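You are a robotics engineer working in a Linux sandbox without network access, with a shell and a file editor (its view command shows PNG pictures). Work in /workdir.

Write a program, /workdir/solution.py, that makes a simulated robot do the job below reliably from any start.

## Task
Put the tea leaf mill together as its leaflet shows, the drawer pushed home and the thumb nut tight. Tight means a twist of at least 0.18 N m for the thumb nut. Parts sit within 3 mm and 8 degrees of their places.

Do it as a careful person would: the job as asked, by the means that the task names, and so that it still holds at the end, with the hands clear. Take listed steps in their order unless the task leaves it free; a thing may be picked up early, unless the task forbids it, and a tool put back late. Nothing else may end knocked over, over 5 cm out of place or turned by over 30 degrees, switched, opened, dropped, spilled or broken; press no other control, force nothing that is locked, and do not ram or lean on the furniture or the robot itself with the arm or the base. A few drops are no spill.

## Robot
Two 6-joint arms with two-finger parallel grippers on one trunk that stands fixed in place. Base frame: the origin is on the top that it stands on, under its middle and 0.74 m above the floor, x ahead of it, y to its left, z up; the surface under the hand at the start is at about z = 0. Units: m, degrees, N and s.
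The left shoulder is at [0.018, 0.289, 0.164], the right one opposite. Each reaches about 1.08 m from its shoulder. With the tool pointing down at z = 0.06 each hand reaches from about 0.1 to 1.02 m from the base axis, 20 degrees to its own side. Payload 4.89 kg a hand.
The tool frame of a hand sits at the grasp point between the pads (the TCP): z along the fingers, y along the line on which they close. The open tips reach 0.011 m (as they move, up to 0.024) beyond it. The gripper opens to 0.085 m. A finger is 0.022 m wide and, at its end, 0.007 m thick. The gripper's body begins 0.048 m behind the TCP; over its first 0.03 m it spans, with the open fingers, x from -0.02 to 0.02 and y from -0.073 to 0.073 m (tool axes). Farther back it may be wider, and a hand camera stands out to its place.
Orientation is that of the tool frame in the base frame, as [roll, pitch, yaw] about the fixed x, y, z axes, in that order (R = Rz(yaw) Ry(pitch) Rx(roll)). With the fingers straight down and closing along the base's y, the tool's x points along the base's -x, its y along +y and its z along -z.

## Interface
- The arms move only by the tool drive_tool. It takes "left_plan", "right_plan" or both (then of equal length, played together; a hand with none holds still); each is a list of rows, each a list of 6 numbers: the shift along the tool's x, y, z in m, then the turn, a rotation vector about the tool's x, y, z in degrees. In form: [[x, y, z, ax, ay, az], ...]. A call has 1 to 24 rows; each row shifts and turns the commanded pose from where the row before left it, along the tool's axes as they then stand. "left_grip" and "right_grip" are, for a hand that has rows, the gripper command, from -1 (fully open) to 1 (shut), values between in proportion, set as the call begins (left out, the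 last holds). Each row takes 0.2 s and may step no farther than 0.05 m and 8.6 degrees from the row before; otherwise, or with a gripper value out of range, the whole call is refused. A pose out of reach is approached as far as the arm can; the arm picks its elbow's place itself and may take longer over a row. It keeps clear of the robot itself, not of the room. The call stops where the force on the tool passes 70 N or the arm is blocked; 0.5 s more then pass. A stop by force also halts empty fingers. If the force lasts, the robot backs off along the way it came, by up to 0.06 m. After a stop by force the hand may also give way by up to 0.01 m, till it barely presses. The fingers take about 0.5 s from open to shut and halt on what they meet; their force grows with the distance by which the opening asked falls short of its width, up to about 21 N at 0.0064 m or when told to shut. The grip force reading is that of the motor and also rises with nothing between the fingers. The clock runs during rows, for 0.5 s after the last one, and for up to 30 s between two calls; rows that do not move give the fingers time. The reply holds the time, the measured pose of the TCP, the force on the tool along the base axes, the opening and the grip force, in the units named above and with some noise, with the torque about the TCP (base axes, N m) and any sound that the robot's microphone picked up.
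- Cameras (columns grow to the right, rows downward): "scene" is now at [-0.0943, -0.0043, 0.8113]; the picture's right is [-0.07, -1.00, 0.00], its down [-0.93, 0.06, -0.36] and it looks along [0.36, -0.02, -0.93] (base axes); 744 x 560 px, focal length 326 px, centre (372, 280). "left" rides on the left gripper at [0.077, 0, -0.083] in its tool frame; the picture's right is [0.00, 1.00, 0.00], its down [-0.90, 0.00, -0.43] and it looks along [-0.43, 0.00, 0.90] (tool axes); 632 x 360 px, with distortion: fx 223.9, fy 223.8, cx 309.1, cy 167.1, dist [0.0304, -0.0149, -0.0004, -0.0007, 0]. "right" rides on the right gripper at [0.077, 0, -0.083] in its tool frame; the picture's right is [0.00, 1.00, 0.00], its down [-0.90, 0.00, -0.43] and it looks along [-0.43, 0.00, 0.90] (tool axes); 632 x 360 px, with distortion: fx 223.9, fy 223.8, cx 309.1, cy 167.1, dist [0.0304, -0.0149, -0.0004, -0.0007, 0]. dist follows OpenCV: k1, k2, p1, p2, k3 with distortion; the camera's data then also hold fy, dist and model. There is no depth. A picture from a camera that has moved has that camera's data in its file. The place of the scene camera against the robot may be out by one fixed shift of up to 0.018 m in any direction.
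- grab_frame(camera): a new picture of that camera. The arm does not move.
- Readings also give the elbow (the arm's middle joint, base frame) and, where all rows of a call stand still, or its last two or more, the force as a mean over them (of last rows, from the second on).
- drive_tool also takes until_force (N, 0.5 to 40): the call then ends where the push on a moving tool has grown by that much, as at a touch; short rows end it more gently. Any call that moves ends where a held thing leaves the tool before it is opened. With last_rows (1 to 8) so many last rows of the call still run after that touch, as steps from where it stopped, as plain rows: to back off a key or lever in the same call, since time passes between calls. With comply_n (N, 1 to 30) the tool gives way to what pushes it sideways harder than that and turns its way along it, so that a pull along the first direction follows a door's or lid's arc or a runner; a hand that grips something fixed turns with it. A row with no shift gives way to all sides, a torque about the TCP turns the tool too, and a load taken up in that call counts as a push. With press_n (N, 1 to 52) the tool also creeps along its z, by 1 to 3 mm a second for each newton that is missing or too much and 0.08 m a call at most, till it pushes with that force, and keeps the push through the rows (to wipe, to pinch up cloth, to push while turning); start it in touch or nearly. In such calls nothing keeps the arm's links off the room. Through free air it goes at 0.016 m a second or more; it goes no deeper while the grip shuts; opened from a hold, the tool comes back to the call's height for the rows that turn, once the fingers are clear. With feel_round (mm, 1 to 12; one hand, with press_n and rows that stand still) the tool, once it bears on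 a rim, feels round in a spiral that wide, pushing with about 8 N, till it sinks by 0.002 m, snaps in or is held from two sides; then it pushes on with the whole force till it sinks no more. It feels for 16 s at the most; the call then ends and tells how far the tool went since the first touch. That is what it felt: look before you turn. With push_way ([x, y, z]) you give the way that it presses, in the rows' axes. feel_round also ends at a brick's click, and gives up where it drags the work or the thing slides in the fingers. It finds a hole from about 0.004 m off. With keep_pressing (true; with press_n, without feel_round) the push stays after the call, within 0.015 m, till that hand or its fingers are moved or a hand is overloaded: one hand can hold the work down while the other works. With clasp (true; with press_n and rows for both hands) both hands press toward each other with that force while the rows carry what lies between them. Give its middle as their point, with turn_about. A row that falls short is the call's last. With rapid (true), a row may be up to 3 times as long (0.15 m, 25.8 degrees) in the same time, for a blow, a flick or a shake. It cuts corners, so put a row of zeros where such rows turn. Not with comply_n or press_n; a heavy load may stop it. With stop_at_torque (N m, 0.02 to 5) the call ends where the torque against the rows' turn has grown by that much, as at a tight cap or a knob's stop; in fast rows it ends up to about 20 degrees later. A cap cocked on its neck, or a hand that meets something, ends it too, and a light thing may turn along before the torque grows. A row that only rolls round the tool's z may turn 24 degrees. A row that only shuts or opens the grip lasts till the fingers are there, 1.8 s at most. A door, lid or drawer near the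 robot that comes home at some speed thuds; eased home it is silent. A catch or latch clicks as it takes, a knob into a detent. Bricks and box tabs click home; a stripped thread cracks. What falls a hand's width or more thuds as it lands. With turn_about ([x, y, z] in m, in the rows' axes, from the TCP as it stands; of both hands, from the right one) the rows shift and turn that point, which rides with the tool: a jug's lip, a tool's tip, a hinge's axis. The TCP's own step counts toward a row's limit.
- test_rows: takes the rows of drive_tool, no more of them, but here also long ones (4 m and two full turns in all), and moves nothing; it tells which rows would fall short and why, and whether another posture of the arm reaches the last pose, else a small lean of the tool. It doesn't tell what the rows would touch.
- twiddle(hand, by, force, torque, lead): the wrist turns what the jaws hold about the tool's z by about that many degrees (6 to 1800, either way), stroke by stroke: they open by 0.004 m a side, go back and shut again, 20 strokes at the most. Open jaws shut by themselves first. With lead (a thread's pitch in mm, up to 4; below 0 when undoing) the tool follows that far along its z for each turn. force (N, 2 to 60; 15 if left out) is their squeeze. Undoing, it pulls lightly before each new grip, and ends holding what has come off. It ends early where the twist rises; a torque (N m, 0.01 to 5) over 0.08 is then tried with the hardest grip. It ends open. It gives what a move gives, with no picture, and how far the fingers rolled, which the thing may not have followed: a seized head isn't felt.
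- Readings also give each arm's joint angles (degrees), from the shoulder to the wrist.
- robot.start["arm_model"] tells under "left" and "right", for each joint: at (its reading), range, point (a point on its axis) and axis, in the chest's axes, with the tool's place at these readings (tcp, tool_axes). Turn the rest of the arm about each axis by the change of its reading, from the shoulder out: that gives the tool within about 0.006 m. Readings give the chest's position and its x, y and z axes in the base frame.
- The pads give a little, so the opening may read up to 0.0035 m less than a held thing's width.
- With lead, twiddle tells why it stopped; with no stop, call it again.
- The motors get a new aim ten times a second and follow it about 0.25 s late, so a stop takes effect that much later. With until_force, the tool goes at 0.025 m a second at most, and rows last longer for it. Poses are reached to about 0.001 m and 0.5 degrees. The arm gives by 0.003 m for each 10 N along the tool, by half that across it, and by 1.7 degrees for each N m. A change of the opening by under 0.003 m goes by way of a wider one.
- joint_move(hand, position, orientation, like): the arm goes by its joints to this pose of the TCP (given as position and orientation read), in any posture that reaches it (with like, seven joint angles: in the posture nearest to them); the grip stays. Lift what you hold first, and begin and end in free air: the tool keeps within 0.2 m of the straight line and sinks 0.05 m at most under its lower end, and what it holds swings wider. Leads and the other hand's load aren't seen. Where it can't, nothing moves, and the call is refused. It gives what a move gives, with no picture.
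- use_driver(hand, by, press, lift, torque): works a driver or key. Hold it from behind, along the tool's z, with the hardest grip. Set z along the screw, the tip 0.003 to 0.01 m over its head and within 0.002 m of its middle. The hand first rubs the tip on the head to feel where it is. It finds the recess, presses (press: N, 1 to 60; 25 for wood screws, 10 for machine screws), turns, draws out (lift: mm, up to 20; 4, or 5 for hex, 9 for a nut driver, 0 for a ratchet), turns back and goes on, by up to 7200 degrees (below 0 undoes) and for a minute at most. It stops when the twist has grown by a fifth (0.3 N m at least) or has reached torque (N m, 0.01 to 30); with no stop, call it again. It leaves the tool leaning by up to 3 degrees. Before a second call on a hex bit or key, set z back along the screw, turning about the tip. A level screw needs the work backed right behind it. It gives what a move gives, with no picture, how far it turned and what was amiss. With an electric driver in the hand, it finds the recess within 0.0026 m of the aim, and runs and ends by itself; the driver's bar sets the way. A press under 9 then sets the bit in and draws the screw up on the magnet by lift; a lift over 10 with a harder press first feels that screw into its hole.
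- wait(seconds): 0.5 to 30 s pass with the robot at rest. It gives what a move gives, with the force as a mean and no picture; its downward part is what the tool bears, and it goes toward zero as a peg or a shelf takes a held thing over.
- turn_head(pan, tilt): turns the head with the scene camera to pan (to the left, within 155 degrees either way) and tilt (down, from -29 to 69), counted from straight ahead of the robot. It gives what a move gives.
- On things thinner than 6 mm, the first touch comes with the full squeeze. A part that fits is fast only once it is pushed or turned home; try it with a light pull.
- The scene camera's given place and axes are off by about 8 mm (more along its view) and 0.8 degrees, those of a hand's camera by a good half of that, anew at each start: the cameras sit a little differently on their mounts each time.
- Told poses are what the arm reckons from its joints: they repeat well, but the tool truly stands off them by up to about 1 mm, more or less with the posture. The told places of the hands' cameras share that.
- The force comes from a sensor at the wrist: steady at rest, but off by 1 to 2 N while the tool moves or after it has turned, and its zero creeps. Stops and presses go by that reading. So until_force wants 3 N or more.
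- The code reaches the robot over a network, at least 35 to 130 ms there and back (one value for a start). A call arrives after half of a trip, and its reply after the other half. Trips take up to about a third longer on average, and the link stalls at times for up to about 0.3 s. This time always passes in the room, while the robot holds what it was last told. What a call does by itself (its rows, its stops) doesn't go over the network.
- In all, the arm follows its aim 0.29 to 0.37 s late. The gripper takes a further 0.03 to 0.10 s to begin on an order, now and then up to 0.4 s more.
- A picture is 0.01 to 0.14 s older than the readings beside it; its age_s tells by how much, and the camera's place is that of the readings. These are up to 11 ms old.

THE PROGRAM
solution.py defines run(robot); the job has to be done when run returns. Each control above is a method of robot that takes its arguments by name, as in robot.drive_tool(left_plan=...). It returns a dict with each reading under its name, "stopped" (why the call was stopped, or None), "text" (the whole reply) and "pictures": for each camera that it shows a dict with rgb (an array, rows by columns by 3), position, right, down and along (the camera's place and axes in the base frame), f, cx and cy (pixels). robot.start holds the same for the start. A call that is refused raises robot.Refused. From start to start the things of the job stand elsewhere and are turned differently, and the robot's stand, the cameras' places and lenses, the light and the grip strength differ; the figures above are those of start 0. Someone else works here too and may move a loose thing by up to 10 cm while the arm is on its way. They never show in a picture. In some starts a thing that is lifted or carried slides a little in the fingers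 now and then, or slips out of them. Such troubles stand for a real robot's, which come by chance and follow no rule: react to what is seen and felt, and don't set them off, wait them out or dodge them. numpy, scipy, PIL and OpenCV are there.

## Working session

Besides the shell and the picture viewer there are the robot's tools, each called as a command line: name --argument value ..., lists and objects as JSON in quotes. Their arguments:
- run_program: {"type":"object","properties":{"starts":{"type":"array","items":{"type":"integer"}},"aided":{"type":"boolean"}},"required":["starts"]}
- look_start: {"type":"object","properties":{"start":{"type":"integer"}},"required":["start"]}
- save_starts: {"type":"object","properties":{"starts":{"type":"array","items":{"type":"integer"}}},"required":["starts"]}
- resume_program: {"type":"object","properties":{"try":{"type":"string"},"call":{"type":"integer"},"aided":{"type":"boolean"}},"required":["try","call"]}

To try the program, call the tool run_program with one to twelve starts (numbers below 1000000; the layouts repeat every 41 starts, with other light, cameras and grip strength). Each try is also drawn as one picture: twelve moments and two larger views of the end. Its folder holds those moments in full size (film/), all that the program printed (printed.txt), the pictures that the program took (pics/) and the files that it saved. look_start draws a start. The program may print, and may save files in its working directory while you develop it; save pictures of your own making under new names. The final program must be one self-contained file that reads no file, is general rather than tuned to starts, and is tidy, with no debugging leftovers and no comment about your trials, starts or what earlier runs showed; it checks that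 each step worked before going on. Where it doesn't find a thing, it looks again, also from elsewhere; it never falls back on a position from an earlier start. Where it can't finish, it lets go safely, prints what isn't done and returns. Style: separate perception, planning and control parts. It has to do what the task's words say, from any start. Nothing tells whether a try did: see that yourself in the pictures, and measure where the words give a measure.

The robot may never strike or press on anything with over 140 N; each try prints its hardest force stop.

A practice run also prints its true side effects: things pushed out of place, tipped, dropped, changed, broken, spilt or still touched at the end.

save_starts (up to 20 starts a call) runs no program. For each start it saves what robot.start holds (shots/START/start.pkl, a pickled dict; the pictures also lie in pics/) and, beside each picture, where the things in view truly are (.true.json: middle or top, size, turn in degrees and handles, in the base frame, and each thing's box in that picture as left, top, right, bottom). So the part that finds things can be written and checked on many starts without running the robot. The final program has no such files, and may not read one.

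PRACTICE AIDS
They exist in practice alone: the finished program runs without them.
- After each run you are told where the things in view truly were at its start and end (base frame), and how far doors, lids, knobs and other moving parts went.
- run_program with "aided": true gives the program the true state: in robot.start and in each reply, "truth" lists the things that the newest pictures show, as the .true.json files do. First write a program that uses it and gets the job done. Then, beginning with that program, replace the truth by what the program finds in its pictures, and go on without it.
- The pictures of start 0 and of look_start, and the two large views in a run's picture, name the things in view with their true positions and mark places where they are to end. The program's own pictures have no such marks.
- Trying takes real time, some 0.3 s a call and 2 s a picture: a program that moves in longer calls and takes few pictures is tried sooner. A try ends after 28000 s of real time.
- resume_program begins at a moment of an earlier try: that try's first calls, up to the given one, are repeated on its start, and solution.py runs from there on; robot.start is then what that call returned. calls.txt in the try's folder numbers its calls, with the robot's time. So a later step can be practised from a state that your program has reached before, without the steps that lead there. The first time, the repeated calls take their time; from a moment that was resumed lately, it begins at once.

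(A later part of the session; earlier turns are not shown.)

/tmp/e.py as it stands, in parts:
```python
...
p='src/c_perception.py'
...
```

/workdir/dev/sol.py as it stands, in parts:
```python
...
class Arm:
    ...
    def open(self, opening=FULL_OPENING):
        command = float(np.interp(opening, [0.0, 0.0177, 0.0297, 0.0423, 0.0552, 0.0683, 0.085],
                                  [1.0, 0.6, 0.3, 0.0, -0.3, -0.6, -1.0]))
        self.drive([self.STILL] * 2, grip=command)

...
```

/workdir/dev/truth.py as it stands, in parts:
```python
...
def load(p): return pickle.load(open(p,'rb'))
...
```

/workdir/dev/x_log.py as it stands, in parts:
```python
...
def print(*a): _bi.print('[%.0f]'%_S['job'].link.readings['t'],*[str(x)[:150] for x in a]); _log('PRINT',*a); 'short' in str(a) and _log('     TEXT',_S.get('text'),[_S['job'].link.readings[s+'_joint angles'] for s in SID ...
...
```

run_program --starts '[40,100,101,102,103,104,105,106,107,108,109,110]' --aided false

```text
start 40: the program ran to its end; ended at 1114 s after 564 calls; force stops 0; side effects: none; picture: runs/044_start40/film.png
truly, at the start (base frame, m): leaf mill base middle [0.356, 0.082, 0.085], turned 168.0 degrees; powder drawer middle [0.141, -0.012, 0.017], turned -91.0 degrees; burr cone middle [0.233, -0.053, 0.013], turned -19.0 degrees; burr ring middle [0.05, 0.136, 0.01], turned -154.0 degrees; copper hopper middle [0.277, -0.219, 0.025], turned -32.0 degrees; hopper lid middle [0.4, -0.092, 0.011], turned 137.0 degrees; mill crank middle [0.299, -0.342, 0.018], turned -140.0 degrees; thumb nut middle [0.043, -0.231, 0.008], turned 109.0 degrees; leaflet middle [0.591, -0.185, 0.133], turned -83.0 degrees
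truly, at the end (base frame, m): leaf mill base middle [0.354, 0.072, 0.085], turned 164.0 degrees; powder drawer middle [0.36, 0.091, 0.031], turned 164.0 degrees; copper hopper middle [0.354, 0.073, 0.106], turned -18.0 degrees; hopper lid middle [0.354, 0.072, 0.136], turned 140.0 degrees; mill crank middle [0.32, 0.083, 0.165], turned 162.0 degrees; thumb nut middle [0.354, 0.072, 0.166], turned -81.0 degrees; leaflet middle [0.591, -0.185, 0.133], turned -83.0 degrees
Setback: the drawer does not go in
Setback: stopped in row 11 (right hand): the held thing left the tool; the commanded pose is now the measured one
Setback: stopped in row 9 (right hand): the held thing left the tool; the commanded pose is now the measured one
Setback: stopped in row 19 (right hand): the held thing left the tool; the commanded pose is now the measured one

start 100: the program ran to its end; ended at 735 s after 382 calls; force stops 0; side effects: none; picture: runs/044_start100/film.png
truly, at the start (base frame, m): leaf mill base middle [0.182, 0.036, 0.085], turned -36.0 degrees; powder drawer middle [0.214, 0.293, 0.017], turned -56.0 degrees; burr ring middle [0.353, 0.159, 0.01], turned -12.0 degrees; copper hopper middle [0.19, -0.371, 0.025], turned -112.0 degrees; hopper lid middle [0.048, -0.123, 0.011], turned -127.0 degrees; mill crank middle [0.329, -0.132, 0.018], turned -137.0 degrees; thumb nut middle [0.322, -0.221, 0.008], turned 44.0 degrees; leaflet middle [0.572, 0.068, 0.133], turned -93.0 degrees
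truly, at the end (base frame, m): leaf mill base middle [0.184, 0.036, 0.085], turned -11.0 degrees; powder drawer middle [0.18, 0.015, 0.031], turned -12.0 degrees; burr cone middle [0.183, 0.035, 0.088], turned 59.0 degrees; burr ring middle [0.184, 0.036, 0.087], turned -40.0 degrees; copper hopper middle [0.184, 0.036, 0.106], turned -112.0 degrees; hopper lid middle [0.184, 0.035, 0.136], turned -127.0 degrees; mill crank middle [0.219, 0.028, 0.165], turned -13.0 degrees; thumb nut middle [0.184, 0.036, 0.166], turned 117.0 degrees; leaflet middle [0.572, 0.068, 0.133], turned -93.0 degrees
Setback: the copper hopper has moved

start 101: the program ran to its end; ended at 1219 s after 589 calls; force stops 0; side effects: none; picture: runs/044_start101/film.png
truly, at the start (base frame, m): leaf mill base middle [0.364, 0.075, 0.085], turned -90.0 degrees; powder drawer middle [0.28, 0.204, 0.017], turned 111.0 degrees; burr cone middle [0.226, 0.369, 0.013], turned -18.0 degrees; burr ring middle [0.22, 0.064, 0.01], turned 94.0 degrees; copper hopper middle [0.233, -0.257, 0.025], turned 105.0 degrees; hopper lid middle [0.168, -0.348, 0.011], turned -89.0 degrees; mill crank middle [0.133, -0.091, 0.018], turned 153.0 degrees; thumb nut middle [0.291, -0.083, 0.008], turned 87.0 degrees; leaflet middle [0.584, 0.078, 0.133], turned -93.0 degrees
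truly, at the end (base frame, m): leaf mill base middle [0.367, 0.078, 0.085], turned 1.0 degrees; powder drawer middle [0.368, 0.057, 0.031], turned 1.0 degrees; burr ring middle [0.367, 0.077, 0.085], turned 90.0 degrees; copper hopper middle [0.368, 0.077, 0.106], turned 108.0 degrees; hopper lid middle [0.367, 0.077, 0.136], turned -91.0 degrees; mill crank middle [0.403, 0.076, 0.165], turned -4.0 degrees; thumb nut middle [0.367, 0.078, 0.166], turned 108.0 degrees; leaflet middle [0.584, 0.078, 0.133], turned -93.0 degrees
Setback: stopped in row 10 (left hand): the held thing left the tool; the commanded pose is now the measured one
Setback: stopped in row 12 (left hand): the held thing left the tool; the commanded pose is now the measured one
Setback: the powder drawer has moved
Setback: the drawer does not go in

start 102: the program ran to its end; ended at 798 s after 406 calls; force stops 0; side effects: none; picture: runs/044_start102/film.png
truly, at the start (base frame, m): leaf mill base middle [0.208, 0.067, 0.085], turned -15.0 degrees; powder drawer middle [0.168, 0.23, 0.017], turned 96.0 degrees; burr cone middle [0.332, 0.234, 0.013], turned -89.0 degrees; burr ring middle [0.35, 0.075, 0.01], turned 96.0 degrees; copper hopper middle [0.094, -0.105, 0.025], turned -121.0 degrees; hopper lid middle [0.244, -0.238, 0.011], turned -180.0 degrees; mill crank middle [0.325, -0.328, 0.018], turned -77.0 degrees; thumb nut middle [0.206, -0.14, 0.008], turned 24.0 degrees; leaflet middle [0.563, 0.033, 0.133], turned -86.0 degrees
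truly, at the end (base frame, m): leaf mill base middle [0.162, 0.087, 0.085], turned 9.0 degrees; powder drawer middle [0.166, 0.067, 0.031], turned 9.0 degrees; burr cone middle [0.162, 0.088, 0.088], turned -94.0 degrees; burr ring middle [0.162, 0.088, 0.085], turned 30.0 degrees; copper hopper middle [0.162, 0.087, 0.106], turned -126.0 degrees; hopper lid middle [0.162, 0.088, 0.136], turned 167.0 degrees; mill crank middle [0.198, 0.092, 0.165], turned 7.0 degrees; thumb nut middle [0.162, 0.087, 0.166], turned -166.0 degrees; leaflet middle [0.563, 0.033, 0.133], turned -86.0 degrees
Setback: the mill has moved
Setback: stopped in row 8 (right hand): the held thing left the tool; the commanded pose is now the measured one
Setback: stopped in row 8 (right hand): the held thing left the tool; the commanded pose is now the measured one

start 103: the program ran to its end; ended at 1040 s after 543 calls; force stops 0; side effects: none; picture: runs/044_start103/film.png
truly, at the start (base frame, m): leaf mill base middle [0.208, -0.165, 0.085], turned -68.0 degrees; powder drawer middle [0.214, 0.153, 0.017], turned -171.0 degrees; burr cone middle [0.318, 0.232, 0.013], turned -59.0 degrees; burr ring middle [0.285, 0.33, 0.01], turned 38.0 degrees; copper hopper middle [0.053, -0.257, 0.025], turned 155.0 degrees; hopper lid middle [0.337, -0.311, 0.011], turned 24.0 degrees; mill crank middle [0.428, -0.071, 0.018], turned 126.0 degrees; leaflet middle [0.605, -0.061, 0.133], turned -89.0 degrees
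truly, at the end (base frame, m): leaf mill base middle [0.302, -0.115, 0.085], turned -99.0 degrees; powder drawer middle [0.281, -0.112, 0.031], turned -98.0 degrees; burr cone middle [0.302, -0.115, 0.088], turned -56.0 degrees; burr ring middle [0.302, -0.115, 0.085], turned 35.0 degrees; copper hopper middle [0.303, -0.115, 0.106], turned 143.0 degrees; hopper lid middle [0.302, -0.115, 0.136], turned 22.0 degrees; mill crank middle [0.295, -0.15, 0.165], turned -102.0 degrees; thumb nut middle [0.302, -0.115, 0.166], turned -150.0 degrees; leaflet middle [0.605, -0.061, 0.133], turned -89.0 degrees
Setback: the powder drawer has moved
Setback: the drawer does not go in
Setback: the drawer does not go in
Setback: the leaf mill base has moved
Setback: the thumb nut did not get to the table
Setback: stopped in row 8 (right hand): the held thing left the tool; the commanded pose is now the measured one

start 104: the program ran to its end; ended at 637 s after 337 calls; force stops 0; side effects: none; picture: runs/044_start104/film.png
truly, at the start (base frame, m): leaf mill base middle [0.249, -0.004, 0.085], turned 95.0 degrees; powder drawer middle [0.132, 0.203, 0.017], turned -51.0 degrees; burr cone middle [0.328, 0.317, 0.013], turned 11.0 degrees; burr ring middle [0.122, 0.053, 0.01], turned 123.0 degrees; copper hopper middle [0.295, 0.141, 0.025], turned 0.0 degrees; hopper lid middle [0.382, 0.012, 0.011], turned 17.0 degrees; mill crank middle [0.423, -0.144, 0.018], turned 111.0 degrees; thumb nut middle [0.036, -0.103, 0.008], turned 11.0 degrees; leaflet middle [0.602, -0.01, 0.133], turned -89.0 degrees
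truly, at the end (base frame, m): leaf mill base middle [0.248, -0.006, 0.085], turned 69.0 degrees; powder drawer middle [0.268, -0.013, 0.031], turned 69.0 degrees; burr cone middle [0.248, -0.005, 0.088], turned 10.0 degrees; burr ring middle [0.249, -0.006, 0.085], turned 123.0 degrees; copper hopper middle [0.249, -0.006, 0.106], turned -1.0 degrees; hopper lid middle [0.249, -0.006, 0.136], turned 16.0 degrees; mill crank middle [0.263, 0.028, 0.165], turned 66.0 degrees; thumb nut middle [0.248, -0.006, 0.166], turned 94.0 degrees; leaflet middle [0.602, -0.01, 0.133], turned -89.0 degrees

start 105: the program ran to its end; ended at 600 s after 309 calls; force stops 0; side effects: none; picture: runs/044_start105/film.png
truly, at the start (base frame, m): leaf mill base middle [0.324, 0.045, 0.085], turned 161.0 degrees; powder drawer middle [0.356, 0.235, 0.017], turned -4.0 degrees; burr cone middle [0.45, 0.166, 0.013], turned 101.0 degrees; burr ring middle [0.095, 0.172, 0.01], turned -59.0 degrees; copper hopper middle [0.413, -0.175, 0.025], turned -34.0 degrees; hopper lid middle [0.269, -0.202, 0.011], turned -137.0 degrees; mill crank middle [0.127, 0.066, 0.018], turned 47.0 degrees; thumb nut middle [0.35, -0.074, 0.008], turned -78.0 degrees; leaflet middle [0.611, 0.031, 0.133], turned -94.0 degrees
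truly, at the end (base frame, m): leaf mill base middle [0.323, 0.046, 0.085], turned 161.0 degrees; powder drawer middle [0.33, 0.065, 0.031], turned 161.0 degrees; burr cone middle [0.323, 0.046, 0.088], turned 99.0 degrees; burr ring middle [0.323, 0.046, 0.085], turned -59.0 degrees; copper hopper middle [0.323, 0.047, 0.106], turned -34.0 degrees; hopper lid middle [0.324, 0.046, 0.136], turned -136.0 degrees; mill crank middle [0.289, 0.058, 0.165], turned 160.0 degrees; thumb nut middle [0.323, 0.046, 0.166], turned 176.0 degrees; leaflet middle [0.611, 0.031, 0.133], turned -94.0 degrees

start 106: the program ran to its end; ended at 663 s after 340 calls; force stops 0; side effects: none; picture: runs/044_start106/film.png
truly, at the start (base frame, m): leaf mill base middle [0.354, 0.057, 0.085], turned 83.0 degrees; powder drawer middle [0.18, 0.125, 0.017], turned -58.0 degrees; burr cone middle [0.242, 0.294, 0.013], turned 172.0 degrees; burr ring middle [0.198, 0.364, 0.01], turned 13.0 degrees; copper hopper middle [0.149, 0.014, 0.025], turned 150.0 degrees; hopper lid middle [0.097, -0.273, 0.011], turned 122.0 degrees; mill crank middle [0.35, -0.205, 0.018], turned 149.0 degrees; thumb nut middle [0.336, -0.107, 0.008], turned 142.0 degrees; leaflet middle [0.554, -0.032, 0.133], turned -90.0 degrees
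truly, at the end (base frame, m): leaf mill base middle [0.334, 0.081, 0.085], turned 24.0 degrees; powder drawer middle [0.343, 0.062, 0.031], turned 24.0 degrees; burr cone middle [0.334, 0.081, 0.088], turned 166.0 degrees; burr ring middle [0.335, 0.081, 0.085], turned -71.0 degrees; copper hopper middle [0.335, 0.081, 0.106], turned 140.0 degrees; hopper lid middle [0.334, 0.081, 0.136], turned 87.0 degrees; mill crank middle [0.367, 0.095, 0.165], turned 22.0 degrees; thumb nut middle [0.334, 0.081, 0.166], turned 141.0 degrees; leaflet middle [0.554, -0.032, 0.133], turned -90.0 degrees

start 107: the program ran to its end; ended at 594 s after 322 calls; force stops 0; side effects: none; picture: runs/044_start107/film.png
truly, at the start (base frame, m): leaf mill base middle [0.279, -0.124, 0.085], turned 3.0 degrees; powder drawer middle [0.115, 0.198, 0.017], turned -40.0 degrees; burr cone middle [0.465, 0.27, 0.013], turned -141.0 degrees; burr ring middle [0.316, 0.011, 0.01], turned -112.0 degrees; copper hopper middle [0.406, -0.057, 0.025], turned 154.0 degrees; mill crank middle [0.357, 0.146, 0.018], turned 114.0 degrees; thumb nut middle [0.241, -0.24, 0.008], turned -84.0 degrees; leaflet middle [0.566, -0.095, 0.133], turned -92.0 degrees
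truly, at the end (base frame, m): leaf mill base middle [0.315, -0.124, 0.085], turned 24.0 degrees; powder drawer middle [0.324, -0.143, 0.031], turned 24.0 degrees; burr cone middle [0.316, -0.125, 0.088], turned -143.0 degrees; burr ring middle [0.315, -0.124, 0.085], turned -117.0 degrees; copper hopper middle [0.315, -0.124, 0.106], turned 153.0 degrees; hopper lid middle [0.315, -0.125, 0.136], turned 136.0 degrees; mill crank middle [0.348, -0.11, 0.165], turned 22.0 degrees; thumb nut middle [0.315, -0.124, 0.166], turned -67.0 degrees; leaflet middle [0.566, -0.095, 0.133], turned -92.0 degrees
Setback: the powder drawer has moved

start 108: the program ran to its end; ended at 634 s after 302 calls; force stops 0; side effects: none; picture: runs/044_start108/film.png
truly, at the start (base frame, m): leaf mill base middle [0.215, 0.074, 0.085], turned 105.0 degrees; powder drawer middle [0.071, 0.152, 0.017], turned -169.0 degrees; burr cone middle [0.477, 0.434, 0.013], turned -147.0 degrees; burr ring middle [0.302, 0.28, 0.01], turned -6.0 degrees; copper hopper middle [0.359, -0.18, 0.025], turned 119.0 degrees; hopper lid middle [0.321, -0.082, 0.011], turned 89.0 degrees; mill crank middle [0.173, -0.118, 0.018], turned -129.0 degrees; thumb nut middle [0.39, 0.03, 0.008], turned 14.0 degrees; leaflet middle [0.58, 0.029, 0.133], turned -97.0 degrees
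truly, at the end (base frame, m): leaf mill base middle [0.216, 0.073, 0.085], turned 105.0 degrees; powder drawer middle [0.235, 0.079, 0.031], turned 105.0 degrees; burr cone middle [0.216, 0.073, 0.088], turned -149.0 degrees; burr ring middle [0.216, 0.073, 0.085], turned -5.0 degrees; copper hopper middle [0.216, 0.072, 0.106], turned 120.0 degrees; hopper lid middle [0.216, 0.073, 0.136], turned 89.0 degrees; mill crank middle [0.207, 0.108, 0.165], turned 103.0 degrees; thumb nut middle [0.216, 0.073, 0.166], turned 37.0 degrees; leaflet middle [0.58, 0.029, 0.133], turned -97.0 degrees

start 109: the program ran to its end; ended at 640 s after 320 calls; force stops 0; side effects: none; picture: runs/044_start109/film.png
truly, at the start (base frame, m): leaf mill base middle [0.207, -0.044, 0.085], turned 98.0 degrees; powder drawer middle [0.359, -0.063, 0.017], turned -143.0 degrees; burr cone middle [0.288, 0.289, 0.013], turned 127.0 degrees; burr ring middle [0.344, 0.152, 0.01], turned -51.0 degrees; copper hopper middle [0.26, -0.216, 0.025], turned -22.0 degrees; hopper lid middle [0.266, -0.391, 0.011], turned -178.0 degrees; mill crank middle [0.131, -0.191, 0.018], turned -96.0 degrees; thumb nut middle [0.237, -0.304, 0.008], turned -122.0 degrees; leaflet middle [0.595, -0.133, 0.133], turned -85.0 degrees
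truly, at the end (base frame, m): leaf mill base middle [0.206, -0.044, 0.085], turned 98.0 degrees; powder drawer middle [0.226, -0.042, 0.031], turned 98.0 degrees; burr cone middle [0.206, -0.044, 0.088], turned 111.0 degrees; burr ring middle [0.206, -0.044, 0.085], turned -52.0 degrees; copper hopper middle [0.206, -0.044, 0.106], turned -21.0 degrees; hopper lid middle [0.206, -0.044, 0.136], turned -178.0 degrees; mill crank middle [0.202, -0.008, 0.165], turned 96.0 degrees; thumb nut middle [0.206, -0.044, 0.166], turned -38.0 degrees; leaflet middle [0.595, -0.133, 0.133], turned -85.0 degrees

start 110: the program ran to its end; ended at 618 s after 315 calls; force stops 0; side effects: none; picture: runs/044_start110/film.png
truly, at the start (base frame, m): leaf mill base middle [0.194, -0.153, 0.085], turned -153.0 degrees; powder drawer middle [0.276, 0.07, 0.017], turned -89.0 degrees; burr cone middle [0.039, 0.155, 0.013], turned 76.0 degrees; burr ring middle [0.271, 0.298, 0.01], turned -112.0 degrees; copper hopper middle [0.388, -0.025, 0.025], turned 127.0 degrees; hopper lid middle [0.4, -0.283, 0.011], turned 108.0 degrees; mill crank middle [0.148, -0.001, 0.018], turned 114.0 degrees; thumb nut middle [0.275, -0.328, 0.008], turned 160.0 degrees; leaflet middle [0.598, 0.082, 0.133], turned -98.0 degrees
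truly, at the end (base frame, m): leaf mill base middle [0.196, -0.153, 0.085], turned 154.0 degrees; powder drawer middle [0.204, -0.134, 0.031], turned 154.0 degrees; copper hopper middle [0.196, -0.153, 0.106], turned 126.0 degrees; hopper lid middle [0.196, -0.153, 0.136], turned 108.0 degrees; mill crank middle [0.164, -0.136, 0.165], turned 151.0 degrees; thumb nut middle [0.196, -0.153, 0.166], turned -102.0 degrees; leaflet middle [0.598, 0.082, 0.133], turned -98.0 degrees
```

```bash
cd /workdir; ls runs/044_start100; ls runs/044_start100/film | head -20; tail -12 runs/044_start100/calls.txt | cut -c1-330; echo; for d in runs/044_*; do echo "$d twiddle: $(grep -c twiddle $d/calls.txt) leant/blocked: $(cat $d/calls.txt $d/printed.txt | grep -c -i 'leant\|blocked') notdone: $(grep -c 'Not done' $d/printed.txt)"; grep twiddle $d/calls.txt | tail -1 | cut -c1-300; done; cmp solution.py final_044.py && echo unchanged
```

```text
calls.txt
film
film.png
pics
printed.txt
solution.py
00_0s.png
01_31s.png
02_63s.png
03_101s.png
04_132s.png
05_166s.png
06_217s.png
07_273s.png
08_340s.png
09_472s.png
10_591s.png
11_735s.png
371 711.9 s drive_tool
372 713.0 s drive_tool
373 725.3 s twiddle
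374 726.4 s drive_tool
375 726.5 s test_rows
376 727.8 s drive_tool
377 728.0 s test_rows
378 731.9 s drive_tool
379 732.0 s grab_frame
380 733.9 s test_rows
381 735.2 s drive_tool
382 735.2 s grab_frame

runs/044_start100 twiddle: 9 leant/blocked: 0 notdone: 0
373 725.3 s twiddle
runs/044_start101 twiddle: 11 leant/blocked: 0 notdone: 0
580 1209.3 s twiddle
runs/044_start102 twiddle: 8 leant/blocked: 0 notdone: 0
397 789.6 s twiddle
runs/044_start103 twiddle: 11 leant/blocked: 0 notdone: 0
534 1031.0 s twiddle
runs/044_start104 twiddle: 1 leant/blocked: 0 notdone: 0
328 628.9 s twiddle
runs/044_start105 twiddle: 3 leant/blocked: 0 notdone: 0
298 584.7 s twiddle
runs/044_start106 twiddle: 9 leant/blocked: 0 notdone: 0
331 655.0 s twiddle
runs/044_start107 twiddle: 1 leant/blocked: 0 notdone: 0
313 586.8 s twiddle
runs/044_start108 twiddle: 4 leant/blocked: 0 notdone: 0
293 623.3 s twiddle
runs/044_start109 twiddle: 8 leant/blocked: 0 notdone: 0
311 632.4 s twiddle
runs/044_start110 twiddle: 1 leant/blocked: 0 notdone: 0
306 606.4 s twiddle
runs/044_start40 twiddle: 1 leant/blocked: 0 notdone: 0
549 1092.0 s twiddle
unchanged
```

View /workdir/runs/044_start100/film.png

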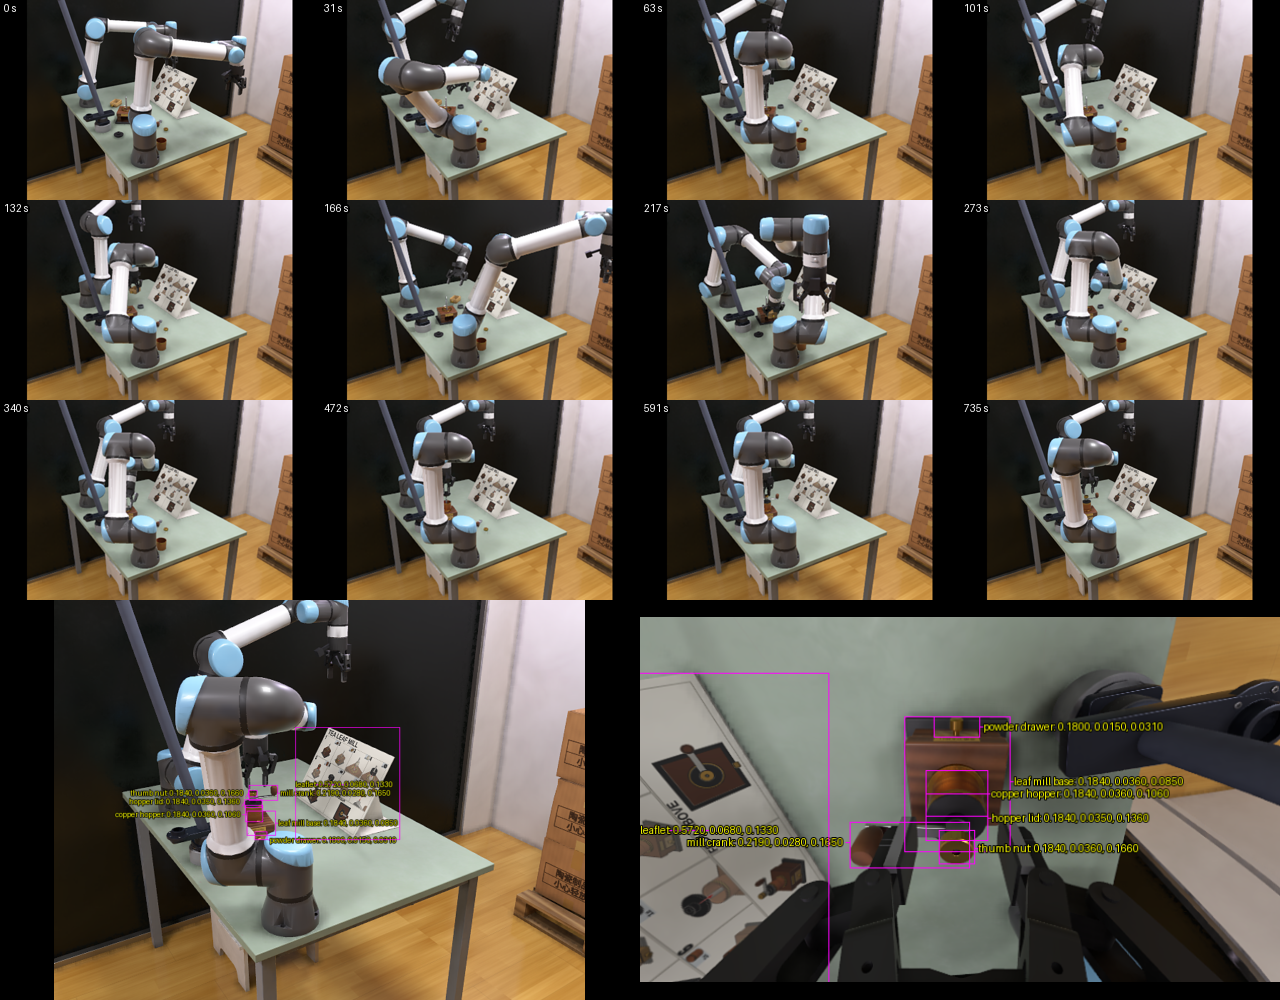

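```bash
cd /workdir; cat > dev/t_end.py <<'E'
import numpy as np
# start: mill x y yaw | drawer x y z yaw | crank x y z yaw | largest xy offset of the round parts (mm)
D={40:((.354,.072,164),(.360,.091,164),(.320,.083,162)),100:((.184,.036,-11),(.180,.015,-12),(.219,.028,-13)),101:((.367,.078,1),(.368,.057,1),(.403,.076,-4)),
102:((.162,.087,9),(.166,.067,9),(.198,.092,7)),103:((.302,-.115,-99),(.281,-.112,-98),(.295,-.150,-102)),104:((.248,-.006,69),(.268,-.013,69),(.263,.028,66)),
105:((.323,.046,161),(.330,.065,161),(.289,.058,160)),106:((.334,.081,24),(.343,.062,24),(.367,.095,22)),107:((.315,-.124,24),(.324,-.143,24),(.348,-.110,22)),
108:((.216,.073,105),(.235,.079,105),(.207,.108,103)),109:((.206,-.044,98),(.226,-.042,98),(.202,-.008,96)),110:((.196,-.153,154),(.204,-.134,154),(.164,-.136,151))}
for s,(m,d,c) in D.items():
    a=np.radians(m[2]); R=np.array([[np.cos(a),np.sin(a)],[-np.sin(a),np.cos(a)]])
    print(s,'drawer off seat mm',(R@(np.array(d[:2])-m[:2])*1000-(0,-20.5)).round(1),'crank middle off mm',(R@(np.array(c[:2])-m[:2])*1000-(36.5,0)).round(1),'crank deg',c[2]-m[2])
E
python3 dev/t_end.py; cat dev/ends.py; grep -h "seat: burr ring" runs/039*/log.txt runs/04[0-3]*/log.txt | cut -c1-130 | awk '{print $5, $9, $NF}' | sort -n | tr '\n' ';'; ls runs/044_start100/pics | wc -l; ls runs/044_start100/pics | grep -v json | tr '\n' ' '
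```

```text
40 drawer off seat mm [-0.5  0.6] crank middle off mm [-0.8 -1.2] crank deg -2
100 drawer off seat mm [ 0.1 -0.9] crank middle off mm [-0.6 -1.2] crank deg -2
101 drawer off seat mm [ 0.6 -0.5] crank middle off mm [-0.5 -2.6] crank deg -5
102 drawer off seat mm [0.8 0.1] crank middle off mm [-0.2 -0.7] crank deg -2
103 drawer off seat mm [ 0.3 -0.7] crank middle off mm [-0.8 -1.4] crank deg -3
104 drawer off seat mm [ 0.6 -0.7] crank middle off mm [ 0.6 -1.8] crank deg -3
105 drawer off seat mm [-0.4  0.3] crank middle off mm [-0.4 -0.3] crank deg -1
106 drawer off seat mm [ 0.5 -0.5] crank middle off mm [-0.7 -0.6] crank deg -2
107 drawer off seat mm [ 0.5 -0.5] crank middle off mm [-0.7 -0.6] crank deg -2
108 drawer off seat mm [0.9 0.6] crank middle off mm [-0.4 -0.4] crank deg -2
109 drawer off seat mm [-0.8  0.4] crank middle off mm [-0.3 -1. ] crank deg -2
110 drawer off seat mm [ 1.1 -0.1] crank middle off mm [-0.3 -1.3] crank deg -3
from data import *
import sys,re
for r in sys.argv[1:]:
    fs=sorted(glob.glob(r+'/v*.pkl')); K=load(fs[-1])['known']; L=open(r+'/log.txt').read()
    m=true_place(K[MILL.name]); out=[]
    for p in STEPS:
        s=re.findall(r'seat: %s out (\S+) true (\[.*?\]) tilt (\d+)'%p.name,L)
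        t=eval(s[-1][1]) if s else None
        out.append('%s %s'%(p.name.split()[-1],t and '%.1f/%.1f'%(np.hypot(*t[:2]),t[2])+('' if p.round else '/y%.0f'%t[5])))
    c=K[CRANK.name]; e=m.local(c['centre'])*1000
    tw_=re.findall(r'twiddle.*?M (\[.*?\]).*\n     TEXT (.*)',L)
    print(r[5:],' '.join(out),'| crank end',e.round(1),'y%.0f'%wrap(c['yaw']-m.yaw),'tilt',c['tilt'],'|',len(tw_),'torque asked' in tw_[-1][1] if tw_ else None)
-1.0 0.0, 0;-0.9 0.0, 0;-0.9 0.0, 0;-0.8 0.0, 0;-0.8 0.0, 0;-0.8 0.0, 0;-0.8 0.0, 0;-0.7 0.0, 0;-0.7 0.0, 0;-0.7 0.0, 0;-0.7 0.0, 0;-0.6 0.0, 0;-0.5 0.0, 0;-0.5 0.0, 0;-0.4 0.0, 0;-0.4 0.0, 0;-0.4 0.0, 0;-0.3 0.0, 0;-0.2 0.0, 0;-0.2 0.0, 0;-0.2 0.0, 0;-0.1 -0.0, 0;-0.1 -0.0, 0;-0.1 0.0, 0;-0.1 0.0, 0;-0.1 0.0, 0;-0.1 0.0, 0;-0.0 0.0, 0;-0.0 0.0, 0;0.1 0.0, 0;0.2 0.0, 0;0.2 0.0, 0;0.3 0.0, 0;0.3 0.0, 0;0.3 0.0, 0;0.4 0.0, 0;0.5 0.0, 0;0.5 0.0, 0;0.6 0.0, 0;0.6 0.0, 0;0.7 0.0, 0;0.8 0.0, 0;0.8 0.0, 180;1.4 0.0, 0;1.6 -1.0, 5;1.8 0.0, 5;2.8 -1.0, 5;3.5 -1.0, 7;150
000_left.png 000_right.png 000_scene.png 010_left.png 013_right.png 017_left.png 020_right.png 024_right.png 028_right.png 032_right.png 035_right.png 041_right.png 054_right.png 057_right.png 067_right.png 070_right.png 074_right.png 092_right.png 100_right.png 108_left.png 114_left.png 117_left.png 121_left.png 126_left.png 130_left.png 133_left.png 141_left.png 145_left.png 147_left.png 149_left.png 165_left.png 174_right.png 178_right.png 181_right.png 186_right.png 189_right.png 196_right.png 203_right.png 206_right.png 210_right.png 215_right.png 217_right.png 225_right.png 229_right.png 233_right.png 236_right.png 243_right.png 250_right.png 254_right.png 257_right.png 264_right.png 267_right.png 271_right.png 276_right.png 278_right.png 285_right.png 290_right.png 293_right.png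 296_right.png 301_right.png 304_right.png 311_right.png 317_right.png 321_right.png 324_right.png 329_right.png 331_right.png 339_right.png 343_right.png 346_right.png 349_right.png 354_right.png 357_right.png 426_right.png 429_right.png 
```

```bash
cd /workdir; cat > dev/t_x.py <<'E'
import pickle,glob
for r in sorted(glob.glob('/workdir/runs/039*')+glob.glob('/workdir/runs/04[0-3]*')):
    out=[];last=None
    for f in sorted(glob.glob(r+'/v*.pkl')):
        d=pickle.load(open(f,'rb'))
        if 'burr ring' in d['fitted']:
            t=[t for t in d['truth'] or [] if t['name']=='burr ring']
            if t:
                k=(round(1000*t[0]['centre'][2]),t[0]['tilt'])
                if k!=last: out.append((f[-8:-4],len(d['fitted']),*k)); last=k
    if any(o[2]!=85 or o[3]>1 for o in out): print(r[14:],out)
E
cd dev; timeout 300 python3 t_x.py
```

```text
041_start47 [('v031', 3, 87, 5), ('v099', 6, 85, 0)]
041_start59 [('v052', 3, 87, 5), ('v058', 4, 85, 0)]
041_start69 [('v036', 3, 87, 5), ('v075', 6, 85, 0)]
042_start42 [('v032', 3, 88, 7), ('v038', 4, 87, 6), ('v058', 7, 85, 0)]
042_start50 [('v045', 3, 85, 180)]
```

```bash
cd /workdir; cat > dev/t_x.py <<'E'
import cv2,glob,numpy as np
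ims=[]
for s in (40,*range(100,111)):
    f=sorted(glob.glob(f'/workdir/runs/044_start{s}/pics/*_right.png')+glob.glob(f'/workdir/runs/044_start{s}/pics/*_left.png'),key=lambda p:int(p.split('/')[-1].split('_')[0]))[-1]
    im=cv2.imread(f); im=(255*(im/255.)**0.7).astype(np.uint8)[20:260,196:436]; im=cv2.resize(im,(340,340),interpolation=cv2.INTER_CUBIC)
    cv2.putText(im,str(s),(4,18),0,0.6,(0,0,255),2); ims.append(im)
cv2.imwrite('/workdir/m.png',np.vstack([np.hstack(ims[i:i+4]) for i in (0,4,8)]))
rows=[]
for s in (40,101,110):
    fs=sorted(glob.glob(f'/workdir/runs/044_start{s}/pics/*_right.png')+glob.glob(f'/workdir/runs/044_start{s}/pics/*_left.png'),key=lambda p:int(p.split('/')[-1].split('_')[0]))
    fs=fs[-48:-16] if s!=101 else fs[-44:-12]
    for f in fs:
        im=cv2.imread(f); im=(255*(im/255.)**0.7).astype(np.uint8)[20:240,206:426]; im=cv2.resize(im,(150,150),interpolation=cv2.INTER_AREA)
        cv2.putText(im,'%d:%s'%(s,f.split('/')[-1][:3]),(2,12),0,0.4,(0,0,255),1); rows.append(im)
cv2.imwrite('/workdir/m2.png',np.vstack([np.hstack(rows[i:i+12]) for i in range(0,96,12)]))
E
rm -f m.png m2.png; python3 dev/t_x.py
```

```text
(no output)
```

View /workdir/m.png

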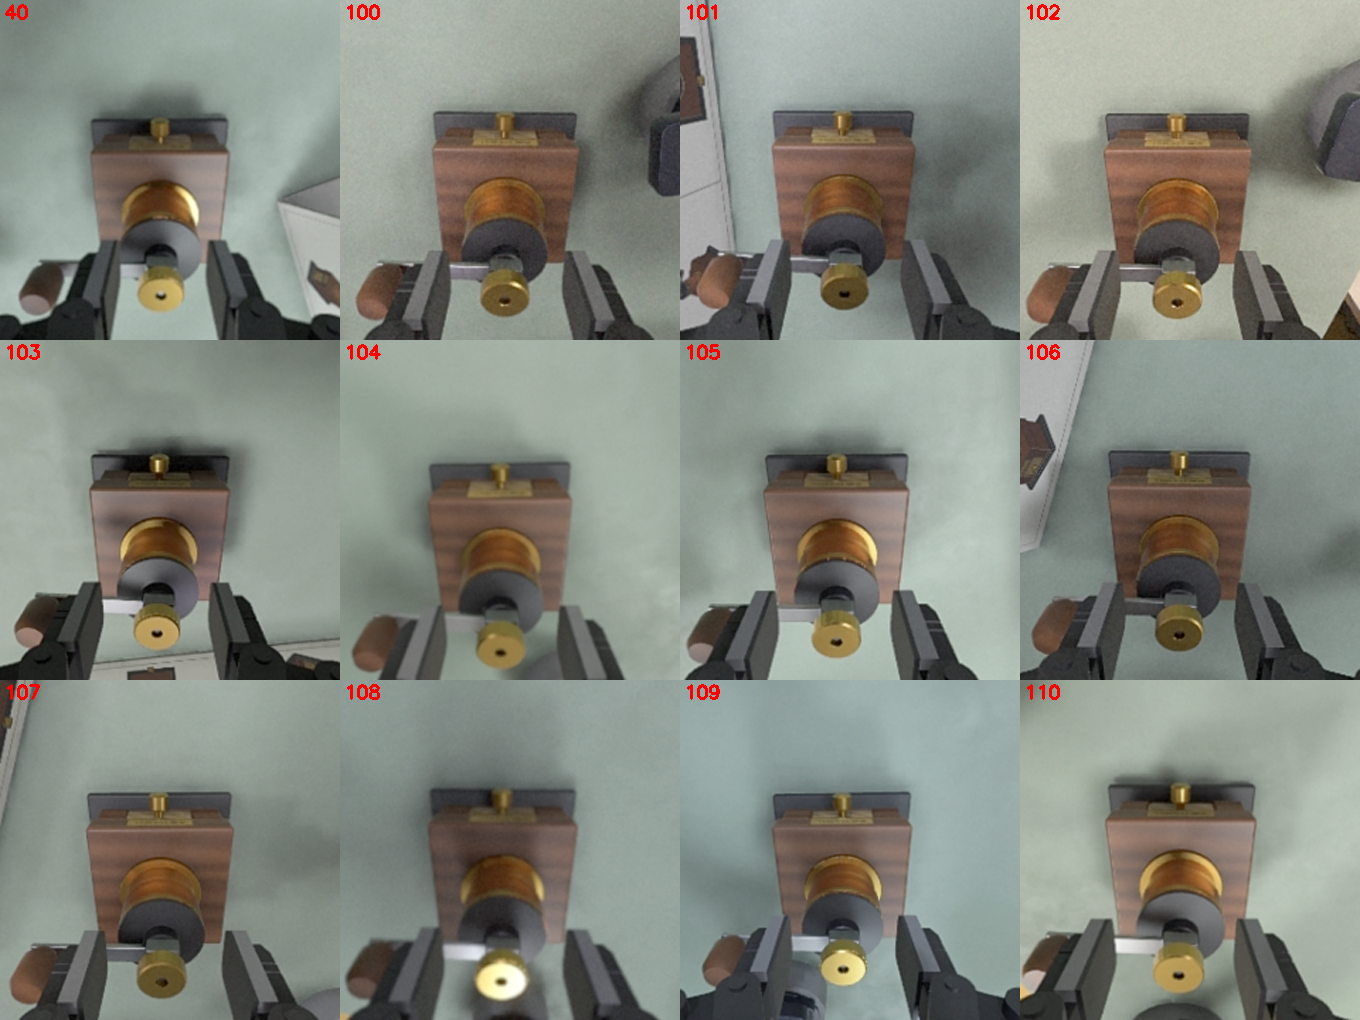

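View /workdir/m2.png

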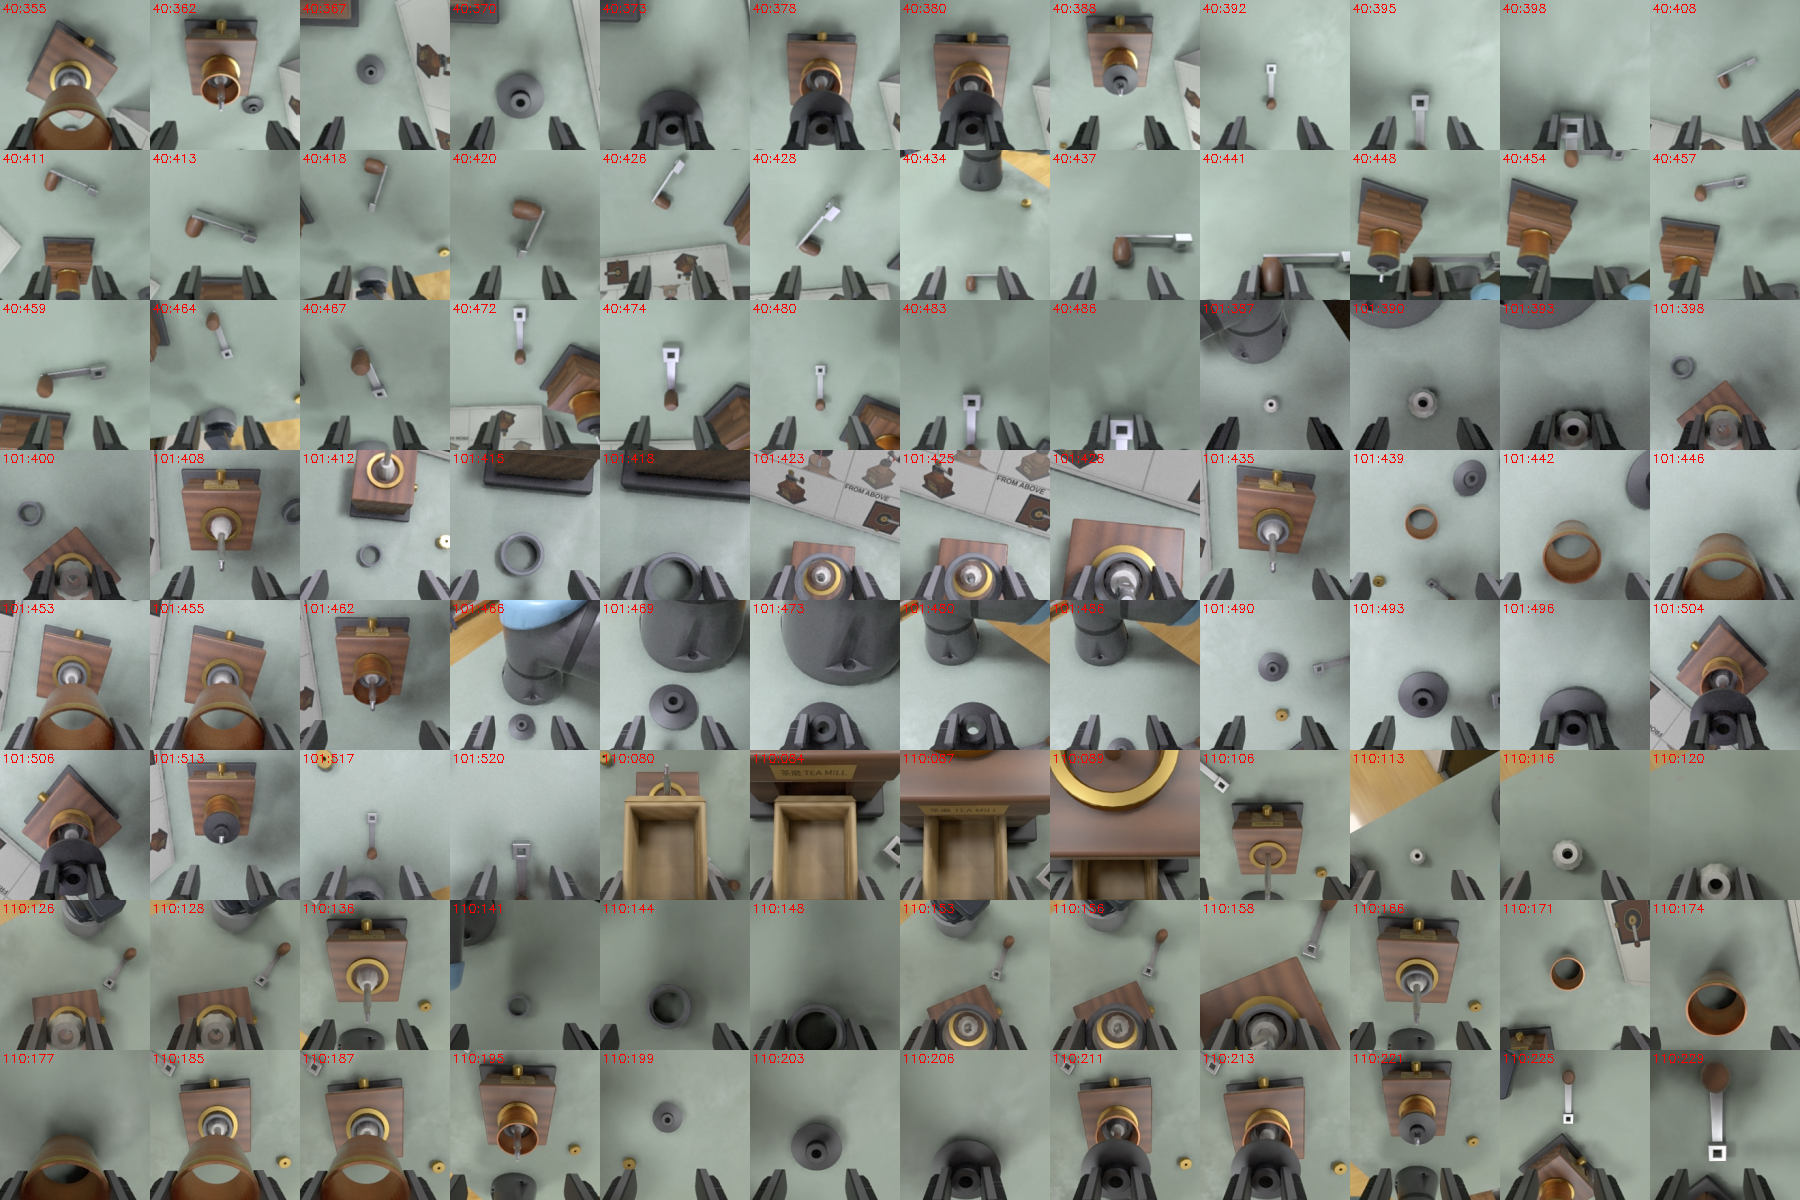

